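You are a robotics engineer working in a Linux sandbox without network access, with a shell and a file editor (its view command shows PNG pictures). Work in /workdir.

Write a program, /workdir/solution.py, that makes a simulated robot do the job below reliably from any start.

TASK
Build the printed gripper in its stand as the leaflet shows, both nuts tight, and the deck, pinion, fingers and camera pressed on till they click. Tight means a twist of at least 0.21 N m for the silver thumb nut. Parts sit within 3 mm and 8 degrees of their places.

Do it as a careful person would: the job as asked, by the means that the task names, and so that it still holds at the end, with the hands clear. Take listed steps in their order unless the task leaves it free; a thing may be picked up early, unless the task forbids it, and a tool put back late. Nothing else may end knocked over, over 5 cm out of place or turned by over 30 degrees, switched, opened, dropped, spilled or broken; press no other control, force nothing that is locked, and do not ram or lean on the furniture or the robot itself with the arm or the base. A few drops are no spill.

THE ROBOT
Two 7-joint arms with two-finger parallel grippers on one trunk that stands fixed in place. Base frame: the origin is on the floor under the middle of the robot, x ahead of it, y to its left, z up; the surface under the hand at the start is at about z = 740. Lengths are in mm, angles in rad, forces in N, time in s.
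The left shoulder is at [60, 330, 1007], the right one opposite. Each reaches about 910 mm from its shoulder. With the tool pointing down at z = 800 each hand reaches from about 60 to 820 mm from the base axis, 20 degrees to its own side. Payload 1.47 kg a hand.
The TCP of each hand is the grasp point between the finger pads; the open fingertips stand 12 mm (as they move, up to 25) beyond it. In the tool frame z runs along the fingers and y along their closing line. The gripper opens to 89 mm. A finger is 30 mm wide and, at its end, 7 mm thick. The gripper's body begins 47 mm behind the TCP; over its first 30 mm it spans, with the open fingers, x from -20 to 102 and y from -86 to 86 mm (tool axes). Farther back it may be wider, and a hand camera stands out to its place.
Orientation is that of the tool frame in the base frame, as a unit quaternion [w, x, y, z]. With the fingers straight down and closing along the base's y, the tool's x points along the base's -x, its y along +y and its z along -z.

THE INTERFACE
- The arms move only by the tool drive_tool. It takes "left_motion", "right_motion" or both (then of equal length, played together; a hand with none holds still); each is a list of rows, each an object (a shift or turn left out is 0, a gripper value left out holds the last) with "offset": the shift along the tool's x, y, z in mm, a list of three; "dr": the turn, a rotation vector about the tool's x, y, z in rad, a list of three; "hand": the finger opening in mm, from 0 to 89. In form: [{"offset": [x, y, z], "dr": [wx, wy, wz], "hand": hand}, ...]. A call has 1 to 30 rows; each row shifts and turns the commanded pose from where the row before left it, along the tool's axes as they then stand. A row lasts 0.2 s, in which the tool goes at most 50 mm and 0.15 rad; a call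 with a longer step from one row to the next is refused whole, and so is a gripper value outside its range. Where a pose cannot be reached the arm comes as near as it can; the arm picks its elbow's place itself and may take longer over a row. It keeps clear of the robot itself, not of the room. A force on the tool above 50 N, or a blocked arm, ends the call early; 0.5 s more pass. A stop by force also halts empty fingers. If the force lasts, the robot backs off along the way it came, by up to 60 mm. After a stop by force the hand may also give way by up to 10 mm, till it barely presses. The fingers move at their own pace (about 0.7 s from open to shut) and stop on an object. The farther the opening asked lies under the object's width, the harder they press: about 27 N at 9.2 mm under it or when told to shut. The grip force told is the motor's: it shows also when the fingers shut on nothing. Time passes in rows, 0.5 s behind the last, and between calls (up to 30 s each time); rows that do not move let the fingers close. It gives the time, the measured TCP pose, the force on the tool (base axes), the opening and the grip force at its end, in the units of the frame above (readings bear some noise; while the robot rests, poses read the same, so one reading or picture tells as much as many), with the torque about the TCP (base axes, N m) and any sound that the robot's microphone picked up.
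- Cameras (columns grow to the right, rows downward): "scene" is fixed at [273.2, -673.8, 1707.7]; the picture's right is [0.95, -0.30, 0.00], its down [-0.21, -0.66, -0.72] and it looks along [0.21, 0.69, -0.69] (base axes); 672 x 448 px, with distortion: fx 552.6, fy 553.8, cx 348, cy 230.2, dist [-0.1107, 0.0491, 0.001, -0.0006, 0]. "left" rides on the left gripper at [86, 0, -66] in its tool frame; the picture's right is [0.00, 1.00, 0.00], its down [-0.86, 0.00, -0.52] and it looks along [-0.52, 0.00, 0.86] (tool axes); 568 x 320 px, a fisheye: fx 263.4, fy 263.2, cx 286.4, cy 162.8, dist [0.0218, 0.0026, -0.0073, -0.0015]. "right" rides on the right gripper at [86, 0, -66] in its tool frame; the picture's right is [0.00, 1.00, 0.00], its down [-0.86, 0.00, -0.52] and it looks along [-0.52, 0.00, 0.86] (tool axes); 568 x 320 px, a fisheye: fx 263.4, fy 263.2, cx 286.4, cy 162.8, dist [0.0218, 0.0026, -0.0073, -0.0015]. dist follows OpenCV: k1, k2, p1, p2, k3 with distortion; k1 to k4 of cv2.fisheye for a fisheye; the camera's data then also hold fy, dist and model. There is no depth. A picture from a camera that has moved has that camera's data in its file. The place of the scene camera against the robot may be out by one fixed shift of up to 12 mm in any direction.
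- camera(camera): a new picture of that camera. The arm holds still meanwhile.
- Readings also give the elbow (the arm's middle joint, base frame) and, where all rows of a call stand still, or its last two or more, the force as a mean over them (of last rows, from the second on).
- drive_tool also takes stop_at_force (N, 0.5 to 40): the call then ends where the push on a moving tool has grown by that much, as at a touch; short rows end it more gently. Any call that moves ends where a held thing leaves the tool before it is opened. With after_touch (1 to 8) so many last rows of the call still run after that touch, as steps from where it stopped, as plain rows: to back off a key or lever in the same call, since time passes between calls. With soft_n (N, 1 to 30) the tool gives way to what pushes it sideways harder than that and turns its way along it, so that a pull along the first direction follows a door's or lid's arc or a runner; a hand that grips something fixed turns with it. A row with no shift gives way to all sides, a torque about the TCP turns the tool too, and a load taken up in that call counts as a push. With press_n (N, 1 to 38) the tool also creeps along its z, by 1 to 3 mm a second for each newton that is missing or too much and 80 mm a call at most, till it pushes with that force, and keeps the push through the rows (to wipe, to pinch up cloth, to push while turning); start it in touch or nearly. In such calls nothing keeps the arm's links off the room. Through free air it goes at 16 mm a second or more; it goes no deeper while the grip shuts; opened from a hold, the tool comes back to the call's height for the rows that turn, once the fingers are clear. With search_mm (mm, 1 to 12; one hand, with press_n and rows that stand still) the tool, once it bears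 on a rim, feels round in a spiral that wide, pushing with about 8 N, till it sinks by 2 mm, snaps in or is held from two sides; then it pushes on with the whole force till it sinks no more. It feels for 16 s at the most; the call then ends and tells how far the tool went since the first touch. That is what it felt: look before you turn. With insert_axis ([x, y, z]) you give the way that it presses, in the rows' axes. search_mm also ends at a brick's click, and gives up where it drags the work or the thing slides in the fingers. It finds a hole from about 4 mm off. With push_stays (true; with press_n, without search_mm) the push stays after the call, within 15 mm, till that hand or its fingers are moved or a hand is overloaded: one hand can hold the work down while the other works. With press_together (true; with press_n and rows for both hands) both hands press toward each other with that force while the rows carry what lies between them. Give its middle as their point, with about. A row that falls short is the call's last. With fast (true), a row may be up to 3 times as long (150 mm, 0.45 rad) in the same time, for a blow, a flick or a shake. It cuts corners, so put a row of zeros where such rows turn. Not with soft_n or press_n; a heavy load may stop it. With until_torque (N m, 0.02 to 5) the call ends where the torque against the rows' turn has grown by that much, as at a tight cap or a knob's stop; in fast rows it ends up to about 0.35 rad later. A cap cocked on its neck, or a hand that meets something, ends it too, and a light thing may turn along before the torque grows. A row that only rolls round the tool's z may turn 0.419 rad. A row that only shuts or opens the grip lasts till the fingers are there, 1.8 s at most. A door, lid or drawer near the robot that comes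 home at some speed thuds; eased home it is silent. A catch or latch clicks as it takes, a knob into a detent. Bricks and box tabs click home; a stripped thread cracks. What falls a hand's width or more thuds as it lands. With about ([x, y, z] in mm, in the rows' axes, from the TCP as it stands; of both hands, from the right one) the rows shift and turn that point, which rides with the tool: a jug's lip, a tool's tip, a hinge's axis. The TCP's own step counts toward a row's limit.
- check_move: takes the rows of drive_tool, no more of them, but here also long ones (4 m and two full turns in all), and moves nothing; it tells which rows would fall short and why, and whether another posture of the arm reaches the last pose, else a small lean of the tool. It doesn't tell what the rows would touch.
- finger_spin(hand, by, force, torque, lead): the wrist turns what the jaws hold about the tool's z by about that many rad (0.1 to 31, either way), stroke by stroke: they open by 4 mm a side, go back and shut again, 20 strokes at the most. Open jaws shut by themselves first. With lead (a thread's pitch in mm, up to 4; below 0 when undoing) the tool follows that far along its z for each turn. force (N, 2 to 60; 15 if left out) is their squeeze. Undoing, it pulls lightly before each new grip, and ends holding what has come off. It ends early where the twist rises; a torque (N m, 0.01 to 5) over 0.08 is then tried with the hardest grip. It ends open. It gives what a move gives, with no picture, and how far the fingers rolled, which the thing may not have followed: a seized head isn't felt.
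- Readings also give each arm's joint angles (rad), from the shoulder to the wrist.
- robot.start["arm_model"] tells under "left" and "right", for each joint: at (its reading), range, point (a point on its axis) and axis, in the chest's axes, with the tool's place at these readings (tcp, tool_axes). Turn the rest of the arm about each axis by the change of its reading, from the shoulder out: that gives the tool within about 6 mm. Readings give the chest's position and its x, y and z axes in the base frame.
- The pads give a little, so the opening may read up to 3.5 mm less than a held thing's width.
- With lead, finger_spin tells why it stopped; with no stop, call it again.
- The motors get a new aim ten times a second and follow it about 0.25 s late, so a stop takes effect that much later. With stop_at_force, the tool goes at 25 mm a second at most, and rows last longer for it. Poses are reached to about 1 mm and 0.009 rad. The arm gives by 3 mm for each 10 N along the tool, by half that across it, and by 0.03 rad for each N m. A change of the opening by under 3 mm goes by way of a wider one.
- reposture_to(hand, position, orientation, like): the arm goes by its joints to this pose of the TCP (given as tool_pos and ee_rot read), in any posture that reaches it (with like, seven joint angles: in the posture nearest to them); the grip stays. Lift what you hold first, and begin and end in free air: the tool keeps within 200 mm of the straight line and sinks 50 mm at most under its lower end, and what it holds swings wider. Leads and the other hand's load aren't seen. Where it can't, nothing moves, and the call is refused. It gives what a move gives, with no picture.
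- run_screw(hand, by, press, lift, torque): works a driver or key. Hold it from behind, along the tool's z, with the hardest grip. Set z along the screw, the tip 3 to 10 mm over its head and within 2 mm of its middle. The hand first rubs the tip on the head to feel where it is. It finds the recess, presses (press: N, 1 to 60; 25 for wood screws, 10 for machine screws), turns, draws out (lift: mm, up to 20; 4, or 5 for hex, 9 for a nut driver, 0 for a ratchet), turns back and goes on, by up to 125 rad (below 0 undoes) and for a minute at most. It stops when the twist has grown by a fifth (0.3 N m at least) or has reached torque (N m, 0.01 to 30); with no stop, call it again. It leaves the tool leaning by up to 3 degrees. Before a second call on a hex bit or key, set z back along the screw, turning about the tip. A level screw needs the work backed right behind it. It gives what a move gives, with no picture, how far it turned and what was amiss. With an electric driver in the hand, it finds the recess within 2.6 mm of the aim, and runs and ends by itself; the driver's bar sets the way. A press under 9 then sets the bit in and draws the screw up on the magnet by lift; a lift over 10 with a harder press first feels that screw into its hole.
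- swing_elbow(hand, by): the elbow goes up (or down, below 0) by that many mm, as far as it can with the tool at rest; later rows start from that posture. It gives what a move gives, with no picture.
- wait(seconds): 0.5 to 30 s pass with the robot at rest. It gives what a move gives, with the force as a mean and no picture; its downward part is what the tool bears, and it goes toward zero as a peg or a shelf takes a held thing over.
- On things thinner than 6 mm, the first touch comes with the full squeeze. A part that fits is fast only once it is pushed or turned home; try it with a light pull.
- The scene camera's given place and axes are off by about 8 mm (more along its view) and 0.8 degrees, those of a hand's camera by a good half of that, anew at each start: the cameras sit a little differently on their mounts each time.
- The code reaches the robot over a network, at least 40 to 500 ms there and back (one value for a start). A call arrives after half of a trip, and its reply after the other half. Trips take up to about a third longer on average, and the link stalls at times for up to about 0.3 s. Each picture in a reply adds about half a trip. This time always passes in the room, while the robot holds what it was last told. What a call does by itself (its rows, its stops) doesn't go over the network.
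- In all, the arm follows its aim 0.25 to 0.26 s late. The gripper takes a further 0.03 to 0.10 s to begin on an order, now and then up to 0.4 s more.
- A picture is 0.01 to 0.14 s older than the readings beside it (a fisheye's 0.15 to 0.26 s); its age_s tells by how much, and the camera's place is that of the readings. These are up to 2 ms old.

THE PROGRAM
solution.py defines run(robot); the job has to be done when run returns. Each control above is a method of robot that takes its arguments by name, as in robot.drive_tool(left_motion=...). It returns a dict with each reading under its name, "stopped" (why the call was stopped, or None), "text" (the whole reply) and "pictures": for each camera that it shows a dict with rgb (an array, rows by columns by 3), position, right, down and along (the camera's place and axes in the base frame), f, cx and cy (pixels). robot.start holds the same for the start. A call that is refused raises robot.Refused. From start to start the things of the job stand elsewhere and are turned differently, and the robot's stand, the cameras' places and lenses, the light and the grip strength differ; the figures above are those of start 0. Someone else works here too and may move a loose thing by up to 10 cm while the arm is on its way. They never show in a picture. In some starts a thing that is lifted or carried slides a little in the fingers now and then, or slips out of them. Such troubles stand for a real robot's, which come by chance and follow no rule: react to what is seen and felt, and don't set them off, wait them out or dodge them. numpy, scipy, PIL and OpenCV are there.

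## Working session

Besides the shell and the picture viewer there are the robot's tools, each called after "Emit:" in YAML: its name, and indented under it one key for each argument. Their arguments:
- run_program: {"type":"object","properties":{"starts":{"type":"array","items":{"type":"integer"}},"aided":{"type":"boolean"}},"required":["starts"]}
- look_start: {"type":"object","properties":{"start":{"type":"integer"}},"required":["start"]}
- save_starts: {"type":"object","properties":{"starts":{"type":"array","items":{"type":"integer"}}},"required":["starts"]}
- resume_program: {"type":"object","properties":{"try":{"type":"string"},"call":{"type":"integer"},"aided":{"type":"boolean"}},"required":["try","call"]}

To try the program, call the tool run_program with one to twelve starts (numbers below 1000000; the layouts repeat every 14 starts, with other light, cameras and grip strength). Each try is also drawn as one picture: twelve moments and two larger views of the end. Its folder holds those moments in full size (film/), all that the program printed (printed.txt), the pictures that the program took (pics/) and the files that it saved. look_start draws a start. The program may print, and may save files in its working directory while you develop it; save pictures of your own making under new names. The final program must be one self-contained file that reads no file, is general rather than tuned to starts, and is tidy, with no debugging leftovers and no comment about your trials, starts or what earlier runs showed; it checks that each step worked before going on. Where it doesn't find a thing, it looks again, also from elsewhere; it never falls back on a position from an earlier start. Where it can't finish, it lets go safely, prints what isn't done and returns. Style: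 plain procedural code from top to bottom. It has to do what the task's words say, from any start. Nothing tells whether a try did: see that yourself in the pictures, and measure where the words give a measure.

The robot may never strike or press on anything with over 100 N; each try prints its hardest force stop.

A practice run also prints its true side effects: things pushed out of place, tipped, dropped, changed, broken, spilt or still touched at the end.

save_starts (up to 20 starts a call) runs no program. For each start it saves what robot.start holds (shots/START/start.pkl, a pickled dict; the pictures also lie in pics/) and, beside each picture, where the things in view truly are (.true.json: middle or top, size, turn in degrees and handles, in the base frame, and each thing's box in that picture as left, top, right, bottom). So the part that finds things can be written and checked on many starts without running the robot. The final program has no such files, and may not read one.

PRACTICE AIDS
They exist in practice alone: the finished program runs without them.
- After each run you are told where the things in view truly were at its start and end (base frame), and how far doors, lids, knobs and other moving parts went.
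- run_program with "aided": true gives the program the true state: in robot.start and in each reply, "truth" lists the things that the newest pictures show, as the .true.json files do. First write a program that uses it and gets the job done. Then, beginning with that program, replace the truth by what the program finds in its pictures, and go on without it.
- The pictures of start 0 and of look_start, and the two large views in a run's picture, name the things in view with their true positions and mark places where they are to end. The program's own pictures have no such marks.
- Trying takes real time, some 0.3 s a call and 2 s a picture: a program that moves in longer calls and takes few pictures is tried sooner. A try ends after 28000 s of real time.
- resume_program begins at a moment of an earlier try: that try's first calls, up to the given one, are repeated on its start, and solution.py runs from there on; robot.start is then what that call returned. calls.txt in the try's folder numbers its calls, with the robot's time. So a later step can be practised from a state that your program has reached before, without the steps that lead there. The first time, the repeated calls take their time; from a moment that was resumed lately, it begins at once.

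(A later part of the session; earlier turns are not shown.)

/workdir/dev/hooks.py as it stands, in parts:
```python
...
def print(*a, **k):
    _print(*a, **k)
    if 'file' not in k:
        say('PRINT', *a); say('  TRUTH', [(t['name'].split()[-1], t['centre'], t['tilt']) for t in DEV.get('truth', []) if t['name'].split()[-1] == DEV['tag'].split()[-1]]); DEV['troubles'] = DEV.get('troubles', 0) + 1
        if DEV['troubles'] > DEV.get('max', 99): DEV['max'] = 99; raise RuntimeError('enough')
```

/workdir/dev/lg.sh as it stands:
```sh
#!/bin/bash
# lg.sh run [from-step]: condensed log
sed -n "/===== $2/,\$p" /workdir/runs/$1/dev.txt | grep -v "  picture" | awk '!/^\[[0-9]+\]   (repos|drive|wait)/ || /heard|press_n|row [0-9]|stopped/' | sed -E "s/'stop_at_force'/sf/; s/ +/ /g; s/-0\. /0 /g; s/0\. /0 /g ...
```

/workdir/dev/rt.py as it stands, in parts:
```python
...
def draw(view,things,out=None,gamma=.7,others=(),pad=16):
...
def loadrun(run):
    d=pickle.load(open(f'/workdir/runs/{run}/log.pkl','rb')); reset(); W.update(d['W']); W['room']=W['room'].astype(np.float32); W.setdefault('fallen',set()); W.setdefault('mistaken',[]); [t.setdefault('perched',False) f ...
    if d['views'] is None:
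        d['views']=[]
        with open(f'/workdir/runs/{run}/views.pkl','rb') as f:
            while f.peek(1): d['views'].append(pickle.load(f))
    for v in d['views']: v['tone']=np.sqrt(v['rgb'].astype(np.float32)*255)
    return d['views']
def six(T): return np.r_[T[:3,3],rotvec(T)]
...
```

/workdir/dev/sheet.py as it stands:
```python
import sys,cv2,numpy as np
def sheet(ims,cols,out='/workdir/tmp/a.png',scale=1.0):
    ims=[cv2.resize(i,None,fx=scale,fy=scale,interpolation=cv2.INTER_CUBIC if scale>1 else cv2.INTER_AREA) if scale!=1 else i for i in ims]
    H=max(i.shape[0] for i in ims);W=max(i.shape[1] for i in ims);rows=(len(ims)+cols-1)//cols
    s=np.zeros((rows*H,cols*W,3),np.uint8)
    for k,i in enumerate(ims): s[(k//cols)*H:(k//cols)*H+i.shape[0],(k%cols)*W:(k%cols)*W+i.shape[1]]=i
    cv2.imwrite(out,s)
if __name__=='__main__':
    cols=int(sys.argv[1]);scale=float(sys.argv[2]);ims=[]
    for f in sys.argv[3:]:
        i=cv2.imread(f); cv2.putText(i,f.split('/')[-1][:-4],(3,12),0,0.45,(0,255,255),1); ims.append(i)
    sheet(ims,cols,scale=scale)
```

```bash
cd /workdir; dev/lg.sh 022_start20 "pinion" 200 | grep -v found | head -90
```

```text
[139] ===== pinion
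[143] inspect pinion 0.67 [448. 134.] lean 0 moved 0.3
[152] line_up [0.6 0.2 0.1]
[155] drive l n=27 {sf: 5} [605.9, 139.6, 835.5] F [0.5, 0.5, 0.7] M [0.11, 0.0, -0.05] w 15.6 26.3 row 26: TOUCH heard=snap
[155] off [-0.1 0.2 0.2]
[159] seen_at [ 0.5 0.2 0 ] 0.73
[159] truth pinion [ 0.6 1.8 66.7] yaw -59.0 tilt 0 [796.0, 817.0]
[159] CHECKPOINT pinion cpu 34s 245 MB 03:23:29
[159] ===== back rack
[163] inspect rack 0.37 [718. 71.] lean 0 moved 11.8
[167] inspect rack 0.39 [718. 74.] lean 0 moved 3.9
[176] SLID rack [0 -0.1 2.1 -0.1 0 0 ]
[176] line_up [ 0.5 0.2 -0.1]
[179] drive l n=23 {sf: 5} [624.5, 108.5, 846.0] F [-0.1, 1.5, -0.3] M [0.0, 0.0, 0.0] w 8.5 27.6 row 16: TOUCH 
[179] off [ 0.7 -0.5 7.4]
[180] drive l n=7 {'press_n': 10, 'soft_n': 2} [625.4, 107.8, 844.7] F [-0.7, -0.3, 9.1] M [0.2, 0.09, 0.02] w 8.5 27.6 
[181] off [ 1. -0.6 6.7]
[183] is_caught False 0.5 [('left_force', [0.0, -0.1, 0.1]), ('left_mean force', [-0.06, 0.06, 0.23]), ('left_finger_force', 28.0)]
[183] off [ 1. -0.6 12.6]
[186] drive l n=23 {sf: 5} [623.5, 109.0, 845.3] F [0.2, -0.3, 0.6] M [0.0, -0.01, 0.04] w 8.5 27.2 row 15: TOUCH 
[186] off [-0.5 0.2 6.8]
[187] drive l n=7 {'press_n': 10, 'soft_n': 2} [625.1, 108.4, 844.9] F [-1.7, 0.1, 8.5] M [0.21, 0.11, 0.03] w 8.5 27.6 
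[188] off [ 1. -0.2 6.9]
[190] is_caught False 0.5 [('left_force', [0.6, 0.6, 0.9]), ('left_mean force', [0.24, 0.16, -0.27]), ('left_finger_force', 27.6)]
[190] off [ 0.5 -0.1 12.7]
[193] drive l n=23 {sf: 5} [625.0, 109.9, 844.4] F [0.4, -0.8, 0.6] M [0.02, 0.0, 0.01] w 8.5 28.1 row 16: TOUCH 
[193] off [1.2 1.1 5.9]
[194] drive l n=7 {'press_n': 10, 'soft_n': 2} [625.0, 108.6, 836.0] F [0.5, -1.5, 4.6] M [0.21, 0.01, 0.02] w 8.5 28.2 
[195] off [ 1.1 0.4 -2.1]
[199] seen_at [-0.3 0 0 ] 0.5
[199] truth rack [-209.4 -65. 18.7] yaw -144.0 tilt 0 [740.0, 778.0]
[199] truth rack [-5.4 17.8 80.7] yaw -0.0 tilt 16 [796.0, 847.0]
[199] CHECKPOINT backrack cpu 41s 245 MB 03:24:53
[199] ===== front rack
[203] inspect rack 0.79 [539. 348.] lean 0 moved 0.2
[212] line_up [-0.3 0 -0.1]
[215] drive l n=23 {sf: 5} [586.1, 169.4, 836.1] F [0.3, 0.9, 0.3] M [-0.05, 0.04, -0.01] w 8.6 28.0 row 21: TOUCH 
[215] off [ 0.2 -0.5 -0.2]
[219] seen_at [-0.6 0.1 0.1] 0.53
[219] truth rack [ -8.4 -15.2 74.7] yaw 180.0 tilt 0 [796.0, 834.0]
[219] truth rack [-5.4 17.8 80.7] yaw -0.0 tilt 16 [796.0, 847.0]
[219] CHECKPOINT frontrack cpu 43s 245 MB 03:25:38
[219] ===== cover
[223] inspect cover 0.81 [ 369. -220.] lean 0 moved 1.0
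[232] line_up [ 0.1 0 0 ]
[235] drive l n=30 {sf: 5} [605.1, 139.9, 844.9] F [-0.4, 1.6, 1.0] M [0.05, -0.01, 0.0] w 54.1 26.6 row 18: TOUCH 
[235] off [ 0.2 0.1 12.9]
[236] drive l n=7 {'press_n': 10, 'soft_n': 2} [606.2, 139.6, 843.7] F [-1.6, 0.5, 9.9] M [0.17, -0.12, -0.05] w 54.1 26.7 
[237] off [ 1.1 -0.3 12.2]
[239] is_caught False 0.3 [('left_force', [-0.2, -0.7, -0.2]), ('left_mean force', [-0.18, 0.21, -0.1]), ('left_finger_force', 26.8)]
[239] off [ 1.4 0.5 17.6]
[242] drive l n=30 {sf: 5} [604.5, 139.4, 844.7] F [0.9, 0.0, 0.9] M [0.01, -0.03, 0.01] w 54.1 26.1 row 19: TOUCH 
[242] off [-0.4 -0.4 12.7]
[243] drive l n=7 {'press_n': 10, 'soft_n': 2} [605.3, 139.1, 843.3] F [-2.2, 0.8, 9.2] M [0.15, -0.14, 0.0] w 54.1 27.1 
[244] off [ 0.4 -0.3 11.6]
[246] is_caught False 0.3 [('left_force', [1.1, 0.4, -1.0]), ('left_mean force', [-0.02, 0.03, -0.31]), ('left_finger_force', 25.8)]
[246] off [ 0.3 -0.5 16.9]
[249] drive l n=30 {sf: 5} [605.4, 140.8, 844.4] F [0.0, 0.5, 0.7] M [0.03, 0.03, 0.02] w 54.1 26.0 row 19: TOUCH 
[249] off [ 0.5 1.2 12.4]
[250] drive l n=7 {'press_n': 10, 'soft_n': 2} [606.2, 140.5, 843.7] F [0.0, 0.0, 7.9] M [0.06, -0.13, 0.02] w 54.1 27.0 
[251] off [ 1.3 0.8 12. ]
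[253] is_caught False 0.3 [('left_force', [-0.6, -0.1, -0.5]), ('left_mean force', [-0.2, -0.06, -0.41]), ('left_finger_force', 26.5)]
[253] off [ 1.4 0.8 17.7]
[256] drive l n=30 {sf: 5} [606.3, 139.3, 844.5] F [0.0, -0.1, 0.2] M [0.01, -0.02, -0.01] w 54.1 26.3 row 19: TOUCH 
[256] off [ 1.4 -0.4 12.5]
[257] drive l n=7 {'press_n': 10, 'soft_n': 2} [606.7, 139.3, 844.0] F [-2.0, 1.9, 8.4] M [0.13, -0.11, 0.0] w 54.1 26.1 
[258] off [ 1.5 -0.3 12.5]
[260] is_caught False 0.3 [('left_force', [0.3, -0.8, -0.5]), ('left_mean force', [-0.18, 0.06, -0.41]), ('left_finger_force', 26.3)]
[260] off [ 1.8 -0.6 17.8]
[264] line_up [-0.4 -0.3 0 ]
[267] drive l n=30 {sf: 5} [606.1, 139.2, 844.4] F [-1.1, 0.8, 1.2] M [0.03, 0.01, 0.01] w 54.1 26.4 row 19: TOUCH 
[267] off [ 0.8 0.1 12.3]
[268] drive l n=7 {'press_n': 10, 'soft_n': 2} [606.5, 139.1, 843.9] F [-0.7, 1.0, 9.1] M [0.08, -0.13, 0.03] w 54.1 26.8 
[269] off [ 1. -0.1 12.2]
[271] is_caught False 0.3 [('left_force', [-0.4, -0.2, -0.2]), ('left_mean force', [-0.17, 0.3, -0.21]), ('left_finger_force', 26.8)]
[271] off [ 1.8 -0.2 17.6]
[274] drive l n=30 {sf: 5} [605.2, 139.5, 844.6] F [0.4, 0.1, 0.3] M [0.07, -0.04, 0.01] w 54.1 25.9 row 19: TOUCH 
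[274] off [-0.1 0.3 12.5]
[275] drive l n=7 {'press_n': 10, 'soft_n': 2} [606.0, 139.1, 843.8] F [-2.1, 1.5, 10.7] M [0.14, -0.09, 0.0] w 54.1 26.4 
[276] off [ 0.6 0.1 12.1]
[278] is_caught False 0.3 [('left_force', [-0.2, -0.2, -0.3]), ('left_mean force', [0.28, 0.36, -0.51]), ('left_finger_force', 26.5)]
[278] off [ 1.1 -0.6 17.3]
[281] drive l n=30 {sf: 5} [605.2, 139.0, 844.4] F [0.1, 1.3, 1.5] M [0.05, -0.04, 0.03] w 54.1 26.7 row 19: TOUCH 
[281] off [-0.1 -0.1 12.3]
[282] drive l n=7 {'press_n': 10, 'soft_n': 2} [605.5, 138.8, 843.5] F [-2.5, 0.9, 9.8] M [0.1, -0.08, 0.02] w 54.1 26.5 
[283] off [ 0.1 -0.3 11.9]
[285] is_caught False 0.3 [('left_force', [-0.6, 1.0, 0.1]), ('left_mean force', [-0.22, -0.37, -0.32]), ('left_finger_force', 26.5)]
[285] off [ 0 -0.7 17.1]
[288] drive l n=30 {sf: 5} [605.6, 138.8, 844.4] F [0.2, 2.3, 1.4] M [0.03, -0.04, 0.04] w 54.1 26.5 row 18: TOUCH 
[288] off [ 0.4 -0.2 12.3]
```

```bash
cd /workdir; dev/lg.sh 022_start22 "cover" 420 | head -40; grep -h "find_stand" runs/022*/dev.txt;  grep -h "is_caught" runs/022*/dev.txt | cut -c1-200 | head -12
```

```text
[294] ===== cover
[298] inspect cover 0.8 [369. -40.] lean 0 moved 0.7
[305] LOST reposture_to the cover slipped out of the fingers None [451.9, 13.9, 848.6] [260.9, -369.2, 930.3] 551.2
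[305] PRINT cover: the cover slipped out of the fingers
[305] TRUTH [('cover', [369.0, -39.0, 813.0], 0)]
[340] found 6s [('tip', [699.0, 239.0], 0, 0.77), ('finger', [423.0, 212.0], 0, 0.77), ('finger', [611.0, 84.0], 0, 0.76), ('mast', [712.0, -79.0], 0, 0.7), ('board', [479.0, 118.0], 90, 0.69), ('block', [725.0, -49.0], 0, 0.68), ('nut', [530.0, -67.0], 0, 0.64), ('tip', [337.0, 108.0], 0, 0.64), ('nut', [490.0, 20.0], 0, 0.63), ('camera', [704.0, 169.0], 0, 0.6), ('cover', [435.0, 10.0], 0, 0.46)] missing []
[350] study cover 6s 0.7 [437. 10 747.] lean 2 TRUE [([437.0, 11.0, 746.0], 3)]
[350] plan_fetch cover 0s ('left', 'tilt', 2, 'w', 54, 'to', array([370., -80.]), 'lean', 0)
[354] inspect cover 0.85 [436. 10.] lean 3 moved 0.7
[361] is_caught False 0 [('left_force', [1.3, -0.6, 0.6]), ('left_mean force', [0.37, -0.01, -0.32]), ('left_finger_force', 25.2)]
[367] drive l n=12 {sf: 3} [371.2, -78.8, 763.6] F [-0.4, -0.3, 0.1] M [0.01, -0.02, -0.01] w 54.3 25.5 row 7: TOUCH 
[380] study cover 8s 0.46 [371. -79. 743.] lean 0 TRUE [([371.0, -78.0, 742.0], 0)]
[385] inspect cover 0.76 [371. -79.] lean 0 moved 0.1
[392] LOST reposture_to the cover slipped out of the fingers None [500.0, 31.8, 856.9] [260.9, -368.5, 930.0] 702.7
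[392] PRINT cover: the cover slipped out of the fingers
[392] TRUTH [('cover', [371.0, -78.0, 813.0], 0)]
[427] found 3s [('board', [478.0, 118.0], 90, 0.76), ('tip', [699.0, 239.0], 0, 0.73), ('block', [725.0, -49.0], 0, 0.72), ('finger', [611.0, 84.0], 0, 0.71), ('camera', [705.0, 169.0], 0, 0.69), ('mast', [711.0, -78.0], 0, 0.69), ('nut', [530.0, -66.0], 0, 0.68), ('finger', [424.0, 212.0], 0, 0.64), ('nut', [490.0, 20.0], 0, 0.61), ('tip', [337.0, 108.0], 0, 0.6), ('cover', [498.0, -23.0], 0, 0.7)] missing []
[437] study cover 3s 0.7 [498. -23. 743.] lean 0 TRUE [([499.0, -22.0, 742.0], 0)]
[437] plan_fetch cover 0s None
[437] plan_fetch nut 2s None
[437] plan_fetch nut 2s None
[437] plan_fetch board 0s ('left', 'tilt', 15, 'w', 36, 'to', array([460., 137.]), 'lean', 90)
[442] inspect board 0.73 [479. 118.] lean 90 moved 0.9
[453] drive l n=12 {sf: 3} [475.0, 112.9, 768.2] F [-0.1, 0.2, -0.3] M [0.01, -0.01, -0.01] w 35.8 24.6 row 8: TOUCH 
[455] plan_fetch cover 0s None
[455] plan_fetch nut 2s None
[455] plan_fetch nut 2s None
[455] PRINT cover: no hand can take the cover as it lies
[455] TRUTH [('cover', [499.0, -22.0, 742.0], 0)]
[490] found 1s [('tip', [699.0, 239.0], 0, 0.77), ('finger', [423.0, 212.0], 0, 0.75), ('finger', [611.0, 84.0], 0, 0.73), ('cover', [498.0, -23.0], 0, 0.7), ('mast', [712.0, -78.0], 0, 0.68), ('block', [725.0, -49.0], 0, 0.67), ('nut', [490.0, 20.0], 0, 0.64), ('board', [460.0, 136.0], 90, 0.63), ('nut', [530.0, -66.0], 0, 0.62), ('tip', [337.0, 108.0], 0, 0.62), ('camera', [705.0, 169.0], 0, 0.54)] missing []
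[490] plan_fetch cover 1s None
[490] plan_fetch nut 2s None
[490] plan_fetch nut 1s None
[490] PRINT cover: no hand can take the cover as it lies
[490] TRUTH [('cover', [499.0, -22.0, 742.0], 0)]
[525] found 1s [('tip', [700.0, 239.0], 0, 0.73), ('finger', [611.0, 84.0], 0, 0.73), ('mast', [712.0, -78.0], 0, 0.72), ('block', [725.0, -49.0], 0, 0.7), ('camera', [705.0, 169.0], 0, 0.69), ('cover', [498.0, -23.0], 0, 0.69), ('nut', [530.0, -66.0], 0, 0.68), ('finger', [424.0, 212.0], 0, 0.65), ('nut', [490.0, 20.0], 0, 0.61), ('board', [460.0, 136.0], 90, 0.6), ('tip', [337.0, 108.0], 0, 0.6)] missing []
[525] plan_fetch cover 0s None
[525] plan_fetch nut 1s None
[525] plan_fetch nut 1s None
[525] PRINT cover: no hand can take the cover as it lies
[59] find_stand True [array([-2.7,  3. ,  8.5, -0.4,  0.1,  0. ]), array([-0.4, -3.5, -1.7, -0.1, -0.3, -0.2])]
[59] find_stand True [array([ 1.7, -1.5, -3.9, -0.4,  0.2,  0.3]), array([-0.7,  0.5, -5.5,  0.2,  0.2,  0.2])]
[60] find_stand True [array([ 0. ,  1.1, 12.3, -0.3,  0.2, -0.3]), array([-1.8,  0.8, -2.3, -0. ,  0.2,  0.2])]
[59] find_stand True [array([-2. , -0.5,  5.8, -0.1,  0. ,  0.2]), array([-4.5,  1.9,  6.5, -0.1,  0.3,  0.3])]
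[59] find_stand True [array([-4.4,  0.5, -2.4,  0. ,  0.2,  0.3]), array([-1.3,  5. ,  1.5, -0.1,  0.3,  0.3])]
[59] find_stand True [array([-0.2, -4.2,  3.7, -0.4,  0.1,  0.1]), array([ 1.4,  5.8, -8.4, -0.4,  0.2, -0.1])]
[59] find_stand True [array([ 1.4, -2.2, -3.4, -0.3,  0.1,  0.3]), array([ 0.9,  0.8,  9.3, -0.2,  0.2, -0.3])]
[59] find_stand True [array([ 0.9,  1.5, -7.4, -0. ,  0. , -0.2]), array([-0.7,  0.3,  0.7,  0.1, -0.1,  0.3])]
[59] find_stand True [array([-5.3, -3.6,  2. , -0.2,  0.1,  0.1]), array([ -3. ,   2.5, -10.5,  -0.1,   0.4,   0.6])]
[260] is_caught False 0.1 [('left_force', [0.7, -0.5, -0.9]), ('left_mean force', [0.08, 0.14, -0.07]), ('left_finger_force', 23.7)]
[512] is_caught False -0.2 [('left_force', [-0.6, 0.4, 0.3]), ('left_mean force', [-0.1, -0.18, 0.04]), ('left_finger_force', 25.3)]
[259] is_caught False 0.1 [('left_force', [0.2, 0.1, 0.0]), ('left_mean force', [-0.11, -0.27, -0.4]), ('left_finger_force', 24.7)]
[480] is_caught False 0.1 [('left_force', [0.0, 0.8, 0.1]), ('left_mean force', [-0.21, -0.03, 0.17]), ('left_finger_force', 22.9)]
[439] is_caught False 0.4 [('left_force', [-0.1, 0.5, -0.5]), ('left_mean force', [-0.07, 0.08, -0.14]), ('left_finger_force', 24.1)]
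[446] is_caught False 0.4 [('left_force', [-0.4, 0.0, -0.4]), ('left_mean force', [0.1, -0.13, 0.14]), ('left_finger_force', 24.6)]
[453] is_caught False 0.4 [('left_force', [-0.6, 0.5, -0.2]), ('left_mean force', [-0.15, -0.11, 0.06]), ('left_finger_force', 23.9)]
[460] is_caught False 0.4 [('left_force', [0.8, 0.0, -0.4]), ('left_mean force', [0.04, -0.01, -0.05]), ('left_finger_force', 24.7)]
[472] is_caught False 0.1 [('left_force', [0.9, -0.5, 0.9]), ('left_mean force', [-0.49, 0.37, -0.14]), ('left_finger_force', 23.6)]
[479] is_caught False 0.1 [('left_force', [0.3, 0.2, 0.5]), ('left_mean force', [0.06, 0.06, -0.14]), ('left_finger_force', 23.7)]
[486] is_caught False 0.1 [('left_force', [0.2, 0.2, -0.8]), ('left_mean force', [0.06, 0.12, -0.15]), ('left_finger_force', 24.6)]
[493] is_caught False 0.1 [('left_force', [0.0, -0.2, -0.3]), ('left_mean force', [0.22, 0.04, -0.1]), ('left_finger_force', 24.0)]
```

```bash
cd /workdir/dev; grep -n "picture" ../runs/022_start20/dev.txt | awk -F'[][]' '$2>159 && $2<200'; grep "\] found" ../runs/022_start20/dev.txt | head -1 | cut -c1-800; python3 - <<'E'
from rt import *
V=loadrun('022_start20')
I=[i for i,v in enumerate(V) if v['tag'].endswith('back rack')]
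ims=[]
for i in I:
    v=V[i]; th=V[i+1]['things']; R=[t for t in th if t['kind']=='rack']; 
    P=[v['tool']@t['in_hand'] if t['hand'] and i>I[2] else t['pose'] for t in R]; P=min(P,key=lambda p:np.linalg.norm(p[:3,3]-v['tool'][:3,3]))
    ims.append(draw(v,[('rack',P)],450,pad=80)); print(v['tag'],six(P),[(t['centre'],t['yaw']) for t in v['truth'] if 'rack' in t['name']])
sheet(ims,3,'/workdir/tmp/o.png')
E
```

```text
154:[163]   picture 38:back rack
158:[167]   picture 39:back rack
163:[172]   picture 40:back rack
166:[176]   picture 41:back rack
197:[199]   picture 42:back rack
[59] found 13s [('deck', [755.0, 369.0], 0, 0.72), ('rack', [539.0, 348.0], 0, 0.71), ('case', [390.0, 234.0], 0, 0.68), ('cover', [779.0, 109.0], 0, 0.67), ('camera', [493.0, -118.0], 0, 0.65), ('tip', [525.0, -14.0], 0, 0.65), ('pinion', [448.0, 133.0], 0, 0.65), ('rack', [713.0, 60.0], 0, 0.62), ('finger', [575.0, -4.0], 0, 0.62), ('motor', [643.0, 312.0], 0, 0.62), ('tip', [360.0, -63.0], 0, 0.61), ('board', [437.0, -52.0], 90, 0.57), ('finger', [371.0, 1.0], 0, 0.56), ('block', [668.0, -133.0], 0, 0.74), ('nut', [546.0, -100.0], 0, 0.72), ('nut', [507.0, 210.0], 0, 0.69), ('mast', [680.0, -164.0], 0, 0.55)] missing []
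38:back rack [717.68  70.52 740.26   0.     0.    65.92] [([539.0, 349.0, 759.0], 126.0), ([714.0, 61.0, 759.0], 66.0)]
39:back rack [718.16  74.36 740.26   0.     0.    62.33] [([539.0, 349.0, 759.0], 126.0), ([714.0, 61.0, 759.0], 66.0)]
40:back rack [717.4   74.47 740.26   0.     0.    60.9 ] [([539.0, 349.0, 759.0], 126.0), ([711.0, 61.0, 759.0], 61.0)]
41:back rack [621.02 130.2  796.46   0.     0.   -89.58] [([539.0, 349.0, 759.0], 126.0), ([620.0, 146.0, 859.0], -89.0)]
42:back rack [621.03 130.45 796.46   0.     0.   -89.58] [([539.0, 349.0, 759.0], 126.0), ([622.0, 145.0, 821.0], -90.0)]
```

View /workdir/tmp/o.png

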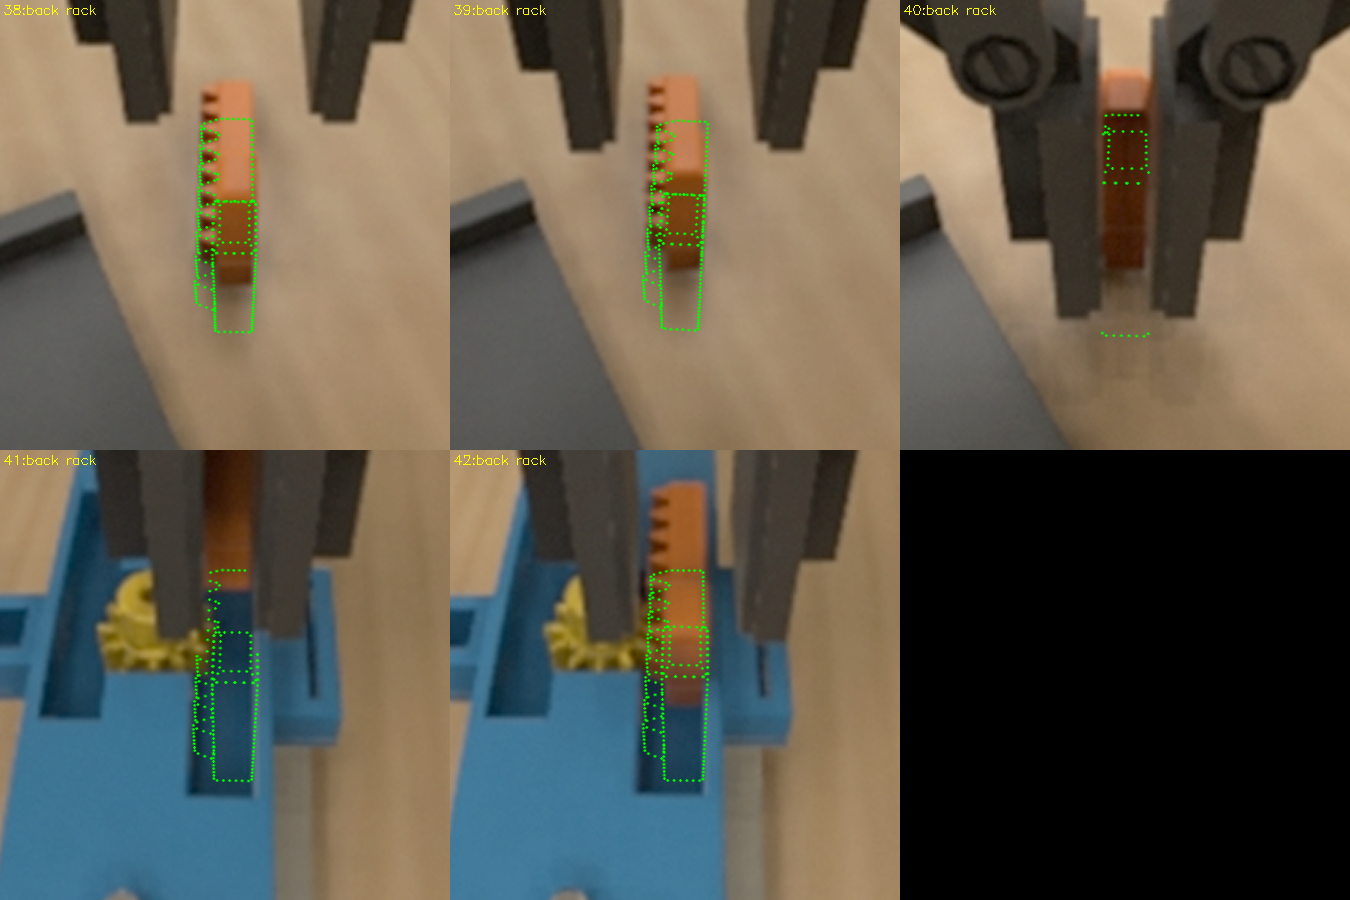

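```bash
cd /workdir; ls; wc -l src/*.py
```

```text
__pycache__
dev
pics
runs
shots
solution.py
src
start0
tmp
   84 src/10_head.py
  144 src/20_shapes.py
  123 src/25_arms.py
  139 src/30_vision.py
  246 src/35_find.py
  150 src/40_travel.py
  202 src/45_survey.py
  421 src/50_handling.py
  367 src/60_build.py
 1876 total
```

```bash
cd /workdir; cat src/10_head.py src/20_shapes.py src/25_arms.py
```

```text
"""Builds the printed gripper in its stand, step by step as the leaflet shows.

Every part is found by fitting its shape to the edges in the hand cameras' pictures.
The left hand puts the parts in from straight above. A part that it cannot take like
that is first set down in front of the stand, by either hand.

Poses are 4 x 4 matrices. Lengths are in mm, angles in degrees, joint angles in rad.
"""
import contextlib
import functools
import itertools

import cv2
import numpy as np
from scipy import ndimage, optimize, spatial
from scipy.spatial.transform import Rotation

HANDS = ("left", "right")
W = {}  # the robot, its last readings and all that is known of the table


class Trouble(Exception):
    """A step did not work."""


class Refusal(Trouble):
    """The robot would not make a move."""


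SETBACKS = (Trouble, ValueError, IndexError)  # the last two come from pictures in which nothing can be fitted


# ---------------------------------------------------------------- poses

def shift(x=0.0, y=0.0, z=0.0):
    T = np.eye(4)
    T[:3, 3] = x, y, z
    return T


def turn(x=0.0, y=0.0, z=0.0):
    T = np.eye(4)
    T[:3, :3] = cv2.Rodrigues(np.radians([x, y, z]))[0]
    return T


def nudge(v):
    return shift(*v[:3]) @ turn(*v[3:6])


def raised(T, by):
    return shift(z=by) @ T


def inv(T):
    return np.linalg.inv(T)


def apply(T, points):
    return np.asarray(points, float) @ T[:3, :3].T + T[:3, 3]


def rotvec(T):
    return np.degrees(Rotation.from_matrix(T[:3, :3]).as_rotvec())


def wrap(angle, period=360.0):
    return (angle + period / 2) % period - period / 2


def heading(T):
    return np.degrees(np.arctan2(T[1, 0], T[0, 0]))


def lean(T):
    return np.degrees(np.arccos(np.clip(T[2, 2], -1, 1)))


def apart(A, B):
    return np.hypot(*(A[:2, 3] - B[:2, 3]))


DOWN, HALF_TURN = turn(y=180), turn(z=180)


# ---------------------------------------------------------------- shapes

def rect(x0, x1, y0, y1):
    return np.array([[x0, y0], [x1, y0], [x1, y1], [x0, y1]], float)


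def circle(r, x=0.0, n=20):
    a = np.arange(n) * 2 * np.pi / n
    return np.c_[x + r * np.cos(a), r * np.sin(a)]


def rounded(hx, hy, r, n=3):
    corners = []
    for k, (sx, sy) in enumerate([(1, 1), (-1, 1), (-1, -1), (1, -1)]):
        a = (k + np.arange(n + 1) / n) * np.pi / 2
        corners.append(np.c_[sx * (hx - r) + r * np.cos(a), sy * (hy - r) + r * np.sin(a)])
    return np.vstack(corners)


def level(outline, z):
    return np.c_[np.asarray(outline, float), np.full(len(outline), float(z))]


def prism(outline, z0, z1, top=None):
    return np.stack([level(outline, z0), level(outline if top is None else top, z1)])


def box(x0, x1, y0, y1, z0, z1, taper=0.0):
    return prism(rect(x0, x1, y0, y1), z0, z1, rect(x0 + taper, x1 - taper, y0 + taper, y1 - taper))


def faces(solid):
    """The normals and offsets of a convex solid's faces: sides, bottom, top."""
    low, high = solid
    normals = np.cross(np.roll(low, -1, 0) - low, high - low)
    normals = np.vstack([normals / np.linalg.norm(normals, axis=1, keepdims=True), [0, 0, -1], [0, 0, 1]])
    return normals, np.sum(normals * np.vstack([low, low[:1], high[:1]]), axis=1)


def within(hulls, points, margin=0.0):
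    return np.any([np.all(points @ n.T <= d + margin, axis=-1) for n, d in hulls], axis=0)


def shape(solids, marks=(), step=1.5):
    """Convex solids and outlines drawn on them, with points along their edges and over their skin."""
    hulls = [faces(s) for s in solids]
    facing = [(0, np.sign(m[0, 1]), 0) if np.ptp(m[:, 2]) else (0, 0, 1 if m[0, 2] else -1) for m in marks]
    lines = [(a, b, n, n) for m, n in zip(marks, facing) for a, b in zip(m, np.roll(m, -1, 0))]
    skin = []
    for (low, high), (n, _) in zip(solids, hulls):
        for i in range(len(low)):
            lines += [(low[i - 1], low[i], n[:-2][i - 1], n[-2]), (high[i - 1], high[i], n[:-2][i - 1], n[-1]),
                      (low[i], high[i], n[i], n[:-2][i - 1])]
        lo, hi = low.min(0), np.maximum(low.max(0), high.max(0))
        grid = np.stack(np.meshgrid(*[np.linspace(a + 0.6, b - 0.6, 2 + int((b - a) / (2.5 * step)))
                                      for a, b in zip(lo, hi)]), -1).reshape(-1, 3)
        skin.append(grid[within([faces((low, high))], grid) & ~within([faces((low, high))], grid, -2.5)])
    lines = np.array(lines, float)
    length = np.linalg.norm(lines[:, 1] - lines[:, 0], axis=1)
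    counts = np.maximum(1, np.round(length / step)).astype(int)
    start, end, n1, n2 = np.repeat(lines, counts, 0).transpose(1, 0, 2)
    points = start + np.concatenate([(np.arange(k) + 0.5) / k for k in counts])[:, None] * (end - start)
    along = (end - start) / np.repeat(length, counts)[:, None]
    a = (np.arange(24)[:, None] + 0.5) * np.pi / 12
    ring = n1[:, None] * np.cos(a) + np.cross(along, n1)[:, None] * np.sin(a)
    filled = within(hulls, points[:, None] + 0.2 * ring).mean(1)
    drawn = np.all(n1 == n2, axis=1)
    smooth = (np.sum(n1 * n2, axis=1) > 0.85) & ~drawn
    keep = drawn | (filled < 0.47) | (smooth & (filled < 0.55))
    corners = np.vstack([s.reshape(-1, 3) for s in solids])
    return dict(solids=solids, hulls=hulls, corners=corners, skin=np.vstack(skin), points=points[keep],
                along=along[keep], n1=n1[keep], n2=n2[keep], smooth=smooth[keep], drawn=drawn[keep],
                middle=(corners.min(0) + corners.max(0)) / 2, size=np.ptp(corners, axis=0))


def part_shapes():
    """Each part as it sits in the gripper, its origin under its middle. x is to the right, y to the back."""
    pocket = [[-28.8, -22.8], [18.9, -22.8], [28.8, -12.9], [28.8, 22.8], [-28.8, 22.8]]
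    key = [[18.9, -22.8], [28.8, -22.8], [28.8, -12.9]]
    keyed_wall = [[18.4, -22], [18.6, -22], [28, -12.6], [28, 22], [18.4, 22]]
    channel = np.array([[-46.5, -23.3], [28.3, -23.3], [28.3, -9.8], [15.9, -9.8], [15.9, 9.8], [46.5, 9.8]])
    motor = rounded(17.35, 17.35, 3.8, 1)
    slot = rect(13.3, 46.9, 14.1, 23.3)
    tooth = level([[9.1, -1.85], [13.9, -0.35], [13.9, 0.35], [9.1, 1.85]], 0)
    rack_tooth = np.array([[-2.35, -1.8], [-0.55, -6.3], [0.55, -6.3], [2.35, -1.8]])
    return dict(
        stand=shape([box(-49.7, 49.7, -41.7, 41.7, 0, 8), box(49.7, 71.8, -11.7, 11.7, 0, 4.5),
                     box(-71.8, -49.7, -11.7, 11.7, 0, 4.5), box(-36, 36, -30, -22.8, 8, 16), box(-36, 36, 22.8, 30, 8, 16),
                     box(-36, -28.8, -22.8, 22.8, 8, 16), box(28.8, 36, -22.8, 22.8, 8, 16), prism(key, 8, 16)],
                    [level(pocket, 8), level(rect(-36, 36, -30, 30), 8)], 2.5),
        case=shape([box(-18.4, 18.4, -22, 22, 0, 5), box(-18.4, 18.4, -22, -18.1, 5, 10),
                    box(-18.4, 18.4, 18.1, 22, 5, 10), box(-28, -18.4, -22, 22, 0, 42), prism(keyed_wall, 0, 42),
                    box(20.2, 26.2, -3, 3, 42, 46.3), box(20.2, 26.2, -3, 3, 46.3, 47.4, 1),
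                    box(-26.2, -20.2, -7, 7, 42, 46.3), box(-26.2, -20.2, -7, 7, 46.3, 47.4, 1)], step=2),
        motor=shape([prism(motor, 0, 33.7), prism(circle(11), 33.7, 36), prism(circle(2.45, n=12), 36, 59.7)],
                    [level(motor, 9.3), level(motor, 25.8)], 2),
        deck=shape([prism(rounded(84, 27, 6.4), 0, 18.8), box(-11, 11, -48, -27, 0, 15.5),
                    box(-23, 23, 27, 42.5, 0, 15.5), prism(circle(2.9, 74, 12), 18.8, 30),
                    prism(circle(2.9, -74, 12), 18.8, 30)],
                   [level(np.vstack([channel, -channel]), 18.8), level(rect(-6.3, 6.3, -44.4, -31.8), 15.5),
                    level(rect(-18.3, 18.3, 35.5, 37.5), 15.5)], 2.5),
        pinion=shape([prism(circle(9.6), 0, 9.6), prism(circle(8.1), 9.6, 21)]
                     + [prism(apply(turn(z=30 * k), tooth)[:, :2], 0, 9.6) for k in range(12)],
                     [level(circle(2.75, n=12), z) for z in (0, 21)]),
        rack=shape([box(-27, 27, -1.8, 6.5, 0, 10.3), box(15.3, 27, -1.7, 6.5, 10.3, 36.3),
                    box(15.3, 27, -1.7, 6.5, 36.3, 38, 1.3)]
                   + [prism(rack_tooth + [-24.6 + 2 * np.pi * k, 0], 0, 10.3) for k in range(8)]),
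        cover=shape([prism(rounded(84, 27, 6.6), 0, 5)],
                    [level(m, 5) for m in (slot, -slot, circle(8.65), circle(3.3, 74, 12), circle(3.3, -74, 12))], 2),
        nut=shape([prism(circle(7.5), 0, 12.7), prism(circle(13.6), 12.7, 22.8)],
                  [level(circle(3.5, n=12), z) for z in (0, 22.8)]),
        finger=shape([box(-13, 13, -17.5, 17.5, 0, 18.8), box(-13, -3.2, -17.5, -1.7, 18.8, 56.5),
                      box(-13, -3.2, -17.5, -1.7, 56.5, 58, 1.5)], [level(rect(-3.4, 9.1, 4.9, 13.9), 0)]),
        tip=shape([box(-8.4, 8.4, -11.35, 11.35, 0, 23.2), box(-8.4, 8.4, -11.35, 11.35, 23.2, 25, 1.5)],
                  [level(rect(-5.4, 5.4, -8.4, 8.4), 0)]),
        board=shape([box(-17.9, 17.9, -0.8, 0.8, 0, 40), box(-11, 11, -6.4, 6.4, 22, 37.8)],
                    [level(rect(-15.9, 15.9, 1.1, 8.2), y)[:, [0, 2, 1]] for y in (-0.8, 0.8)]),
        mast=shape([box(-6, 6, -6, 6, 0, 50), prism(circle(3.85, n=16), 50, 57.8),
                    prism(circle(3.85, n=16), 57.8, 59, circle(2.8, n=16))]),
        camera=shape([prism(circle(13), 0, 18.3), prism(circle(13), 18.3, 20, circle(12)), prism(circle(6.8), 20, 25.6)],
                     [level(circle(4.2, n=12), 0)]),
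        block=shape([box(-52.5, 52.5, -18, 18, 0, 12)], step=2.5),
        rest=shape([box(-60, 60, -30, 30, 0, 4), box(-60, -50, -30, 30, 4, 14), box(50, 60, -30, 30, 4, 14)], step=2.5))


SHAPES = part_shapes()


def fingertip(opening):
    """How far the fingertips stand beyond the TCP."""
    return -25.0 + 50.0 * np.sqrt(1 - ((opening - 22.0) / 100.0) ** 2)


def hand_solids(opening):
    """The fingers and the gripper's body in the tool frame."""
    y, z = opening / 2, fingertip(opening)
    solids = [box(-29, 29, -52, 52, -75, -44), box(-38, 38, -52, 52, -185, -75), box(-57, -30, -25, 25, -119, -79),
              box(72, 109, -14, 14, -98, -61), box(30, 75, -6, 6, -122, -80)]
    for x, y0, y1, z0, z1 in ((16, 0, 6.7, -39, 0), (9, 6.7, 12.5, -39, -9), (15, 0, 15, -70, -39),
                              (8, 15, 30, -72, -48), (8, 30, 50, -85, -57)):
        solids += [box(-x, x, y + y0, y + y1, z + z0, z + z1), box(-x, x, -y - y1, -y - y0, z + z0, z + z1)]
    return solids


# ---------------------------------------------------------------- the arms

def command(name, **arguments):
    """Calls one of the robot's controls, keeps its readings and notices a part that has left the fingers."""
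    try:
        W["read"] = getattr(W["robot"], name)(**arguments)
    except W["robot"].Refused as refusal:
        raise Refusal(f"{name} was refused: {refusal}")
    W["heard"] += str(W["read"].get("heard") or "")
    for thing in filter(None, map(held_by, HANDS)):
        if opening_of(thing["hand"]) < thing["width"] - 5:
            forget(thing)
            W["fallen"].add(thing["kind"])
            W["aim"].clear()
            raise Trouble(f"the {thing['kind']} slipped out of the fingers")
    return W["read"]


def held_by(hand):
    return next((t for t in W["things"] if t["hand"] == hand), None)


def forget(thing):
    W["things"] = [t for t in W["things"] if t is not thing]


def tool_pose(hand):
    """The tool's pose as its camera has it: the arm's own readings are out by a millimetre or two."""
    T = shift(*W["read"][hand + "_tool_pos"] + W["bias"][hand])
    T[:3, :3] = Rotation.from_quat(np.roll(W["read"][hand + "_ee_rot"], -1)).as_matrix()
    return T


def opening_of(hand):
    return W["read"][hand + "_grip_width"]


def joints_of(hand):
    return np.array(W["read"][hand + "_joint angles"], float)


def shoulder(hand):
    return np.add(W["arms"][hand]["point"][0], W["chest"])


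def forward(hand, q):
    """The tool's pose at these joint angles, and a point and the direction of each joint's axis."""
    model, R, t = W["arms"][hand], np.eye(3), W["chest"]
    points, axes = np.array(model["point"], float), np.array(model["axis"], float)
    for i in range(7):
        step = cv2.Rodrigues(axes[i] * (q[i] - model["at"][i]))[0]
        points[i], axes[i], t = R @ points[i] + t, R @ axes[i], R @ (points[i] - step @ points[i]) + t
        R = R @ step
    T = shift(*R @ model["tcp"] + t)
    T[:3, :3] = R @ np.transpose(model["tool_axes"])
    return T, points, axes


def posture(hand, T):
    """Joint angles that reach T with the elbow up and some room to spare, or None."""
    side = -1 if hand == "left" else 1
    out = T[:3, 3] - 250 * T[:3, 2] - shoulder(hand)
    if np.linalg.norm(out) > 735:
        return None
    bearing = np.degrees(np.arctan2(out[1], out[0]))
    upright = T @ DOWN
    twist = np.degrees(np.arctan2(upright[1, 0] - upright[0, 1], upright[0, 0] + upright[1, 1]))
    q = np.array([side * np.radians(bearing), 0.4, 0, 1.6, 0, 1.1, -side * np.radians(wrap(twist - 180 - bearing))])
    low, high = np.transpose(W["arms"][hand]["range"]) + [[0.1], [-0.1]]
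    low[3], low[2], high[2] = 0.6, 0, 0
    for _ in range(40):
        now, points, axes = forward(hand, q)
        error = np.r_[T[:3, 3] - now[:3, 3], 300 * cv2.Rodrigues(T[:3, :3] @ now[:3, :3].T)[0][:, 0]]
        if np.linalg.norm(error) < 1:
            return q
        J = np.r_[np.cross(axes, now[:3, 3] - points).T, 300 * axes.T] * (high > low)
        step = J.T @ np.linalg.solve(J @ J.T + 100 * np.eye(6), error)
        q = np.clip(q + step * min(1, 0.4 / np.abs(step).max()), low, high)
        if not low[6] < q[6] < high[6] and np.linalg.norm(error[:3]) < 20:  # the elbow makes up for the wrist's stop
            low[2], high[2], low[6], high[6] = -0.5, 0.5, q[6], q[6]
    return None


def aim_of(hand):
    """The pose that the arm was last told to hold, from which its next row starts."""
    return shift(*W["bias"][hand]) @ W["aim"][hand] if hand in W["aim"] else tool_pose(hand)


def move(hand, T, step=20.0, rest=0, **options):
    """Moves the tool straight to T, step mm in a row, and rests for some rows. Returns why it was stopped, or None."""
    start = aim_of(hand)
    way, spin = T[:3, 3] - start[:3, 3], np.radians(rotvec(inv(start) @ T))
    n = int(max(np.linalg.norm(way) / step, np.linalg.norm(spin) / 0.08)) + 1
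    rows = [dict(offset=(way / n @ start[:3, :3] @ cv2.Rodrigues(spin * i / n)[0]).tolist(), dr=(spin / n).tolist())
            for i in range(n)] + [dict(offset=[0, 0, 0])] * rest
    for first in range(0, len(rows), 30):
        stopped = command("drive_tool", **{hand + "_motion": rows[first:first + 30]}, **options)["stopped"]
        if stopped:
            share = (tool_pose(hand) - start)[:3, 3] @ way / max(way @ way, 1e-6)
            T = shift(*way * share) @ start @ turn(*np.degrees(spin) * np.clip(share, 0, 1))
            break
    W["aim"][hand] = shift(*-W["bias"][hand]) @ T
    return stopped


def reposture(hand, T, joints):
    """Takes the arm to T by its joints. Returns why it was stopped, or None."""
    aim = shift(*-W["bias"][hand]) @ T
    quaternion = np.roll(Rotation.from_matrix(aim[:3, :3]).as_quat(), 1)
    stopped = command("reposture_to", hand=hand, position=aim[:3, 3].tolist(), orientation=quaternion.tolist(),
                      like=joints.tolist())["stopped"]
    W["aim"][hand] = shift(*-W["bias"][hand]) @ tool_pose(hand) if stopped else aim
    return stopped


def relax(hand):
    """Lets the arm rest where it is, without pushing."""
    reposture(hand, tool_pose(hand), joints_of(hand))


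def set_grip(hand, opening):
    command("drive_tool", **{hand + "_motion": [dict(hand=float(np.clip(opening, 0, 89)))]})
```

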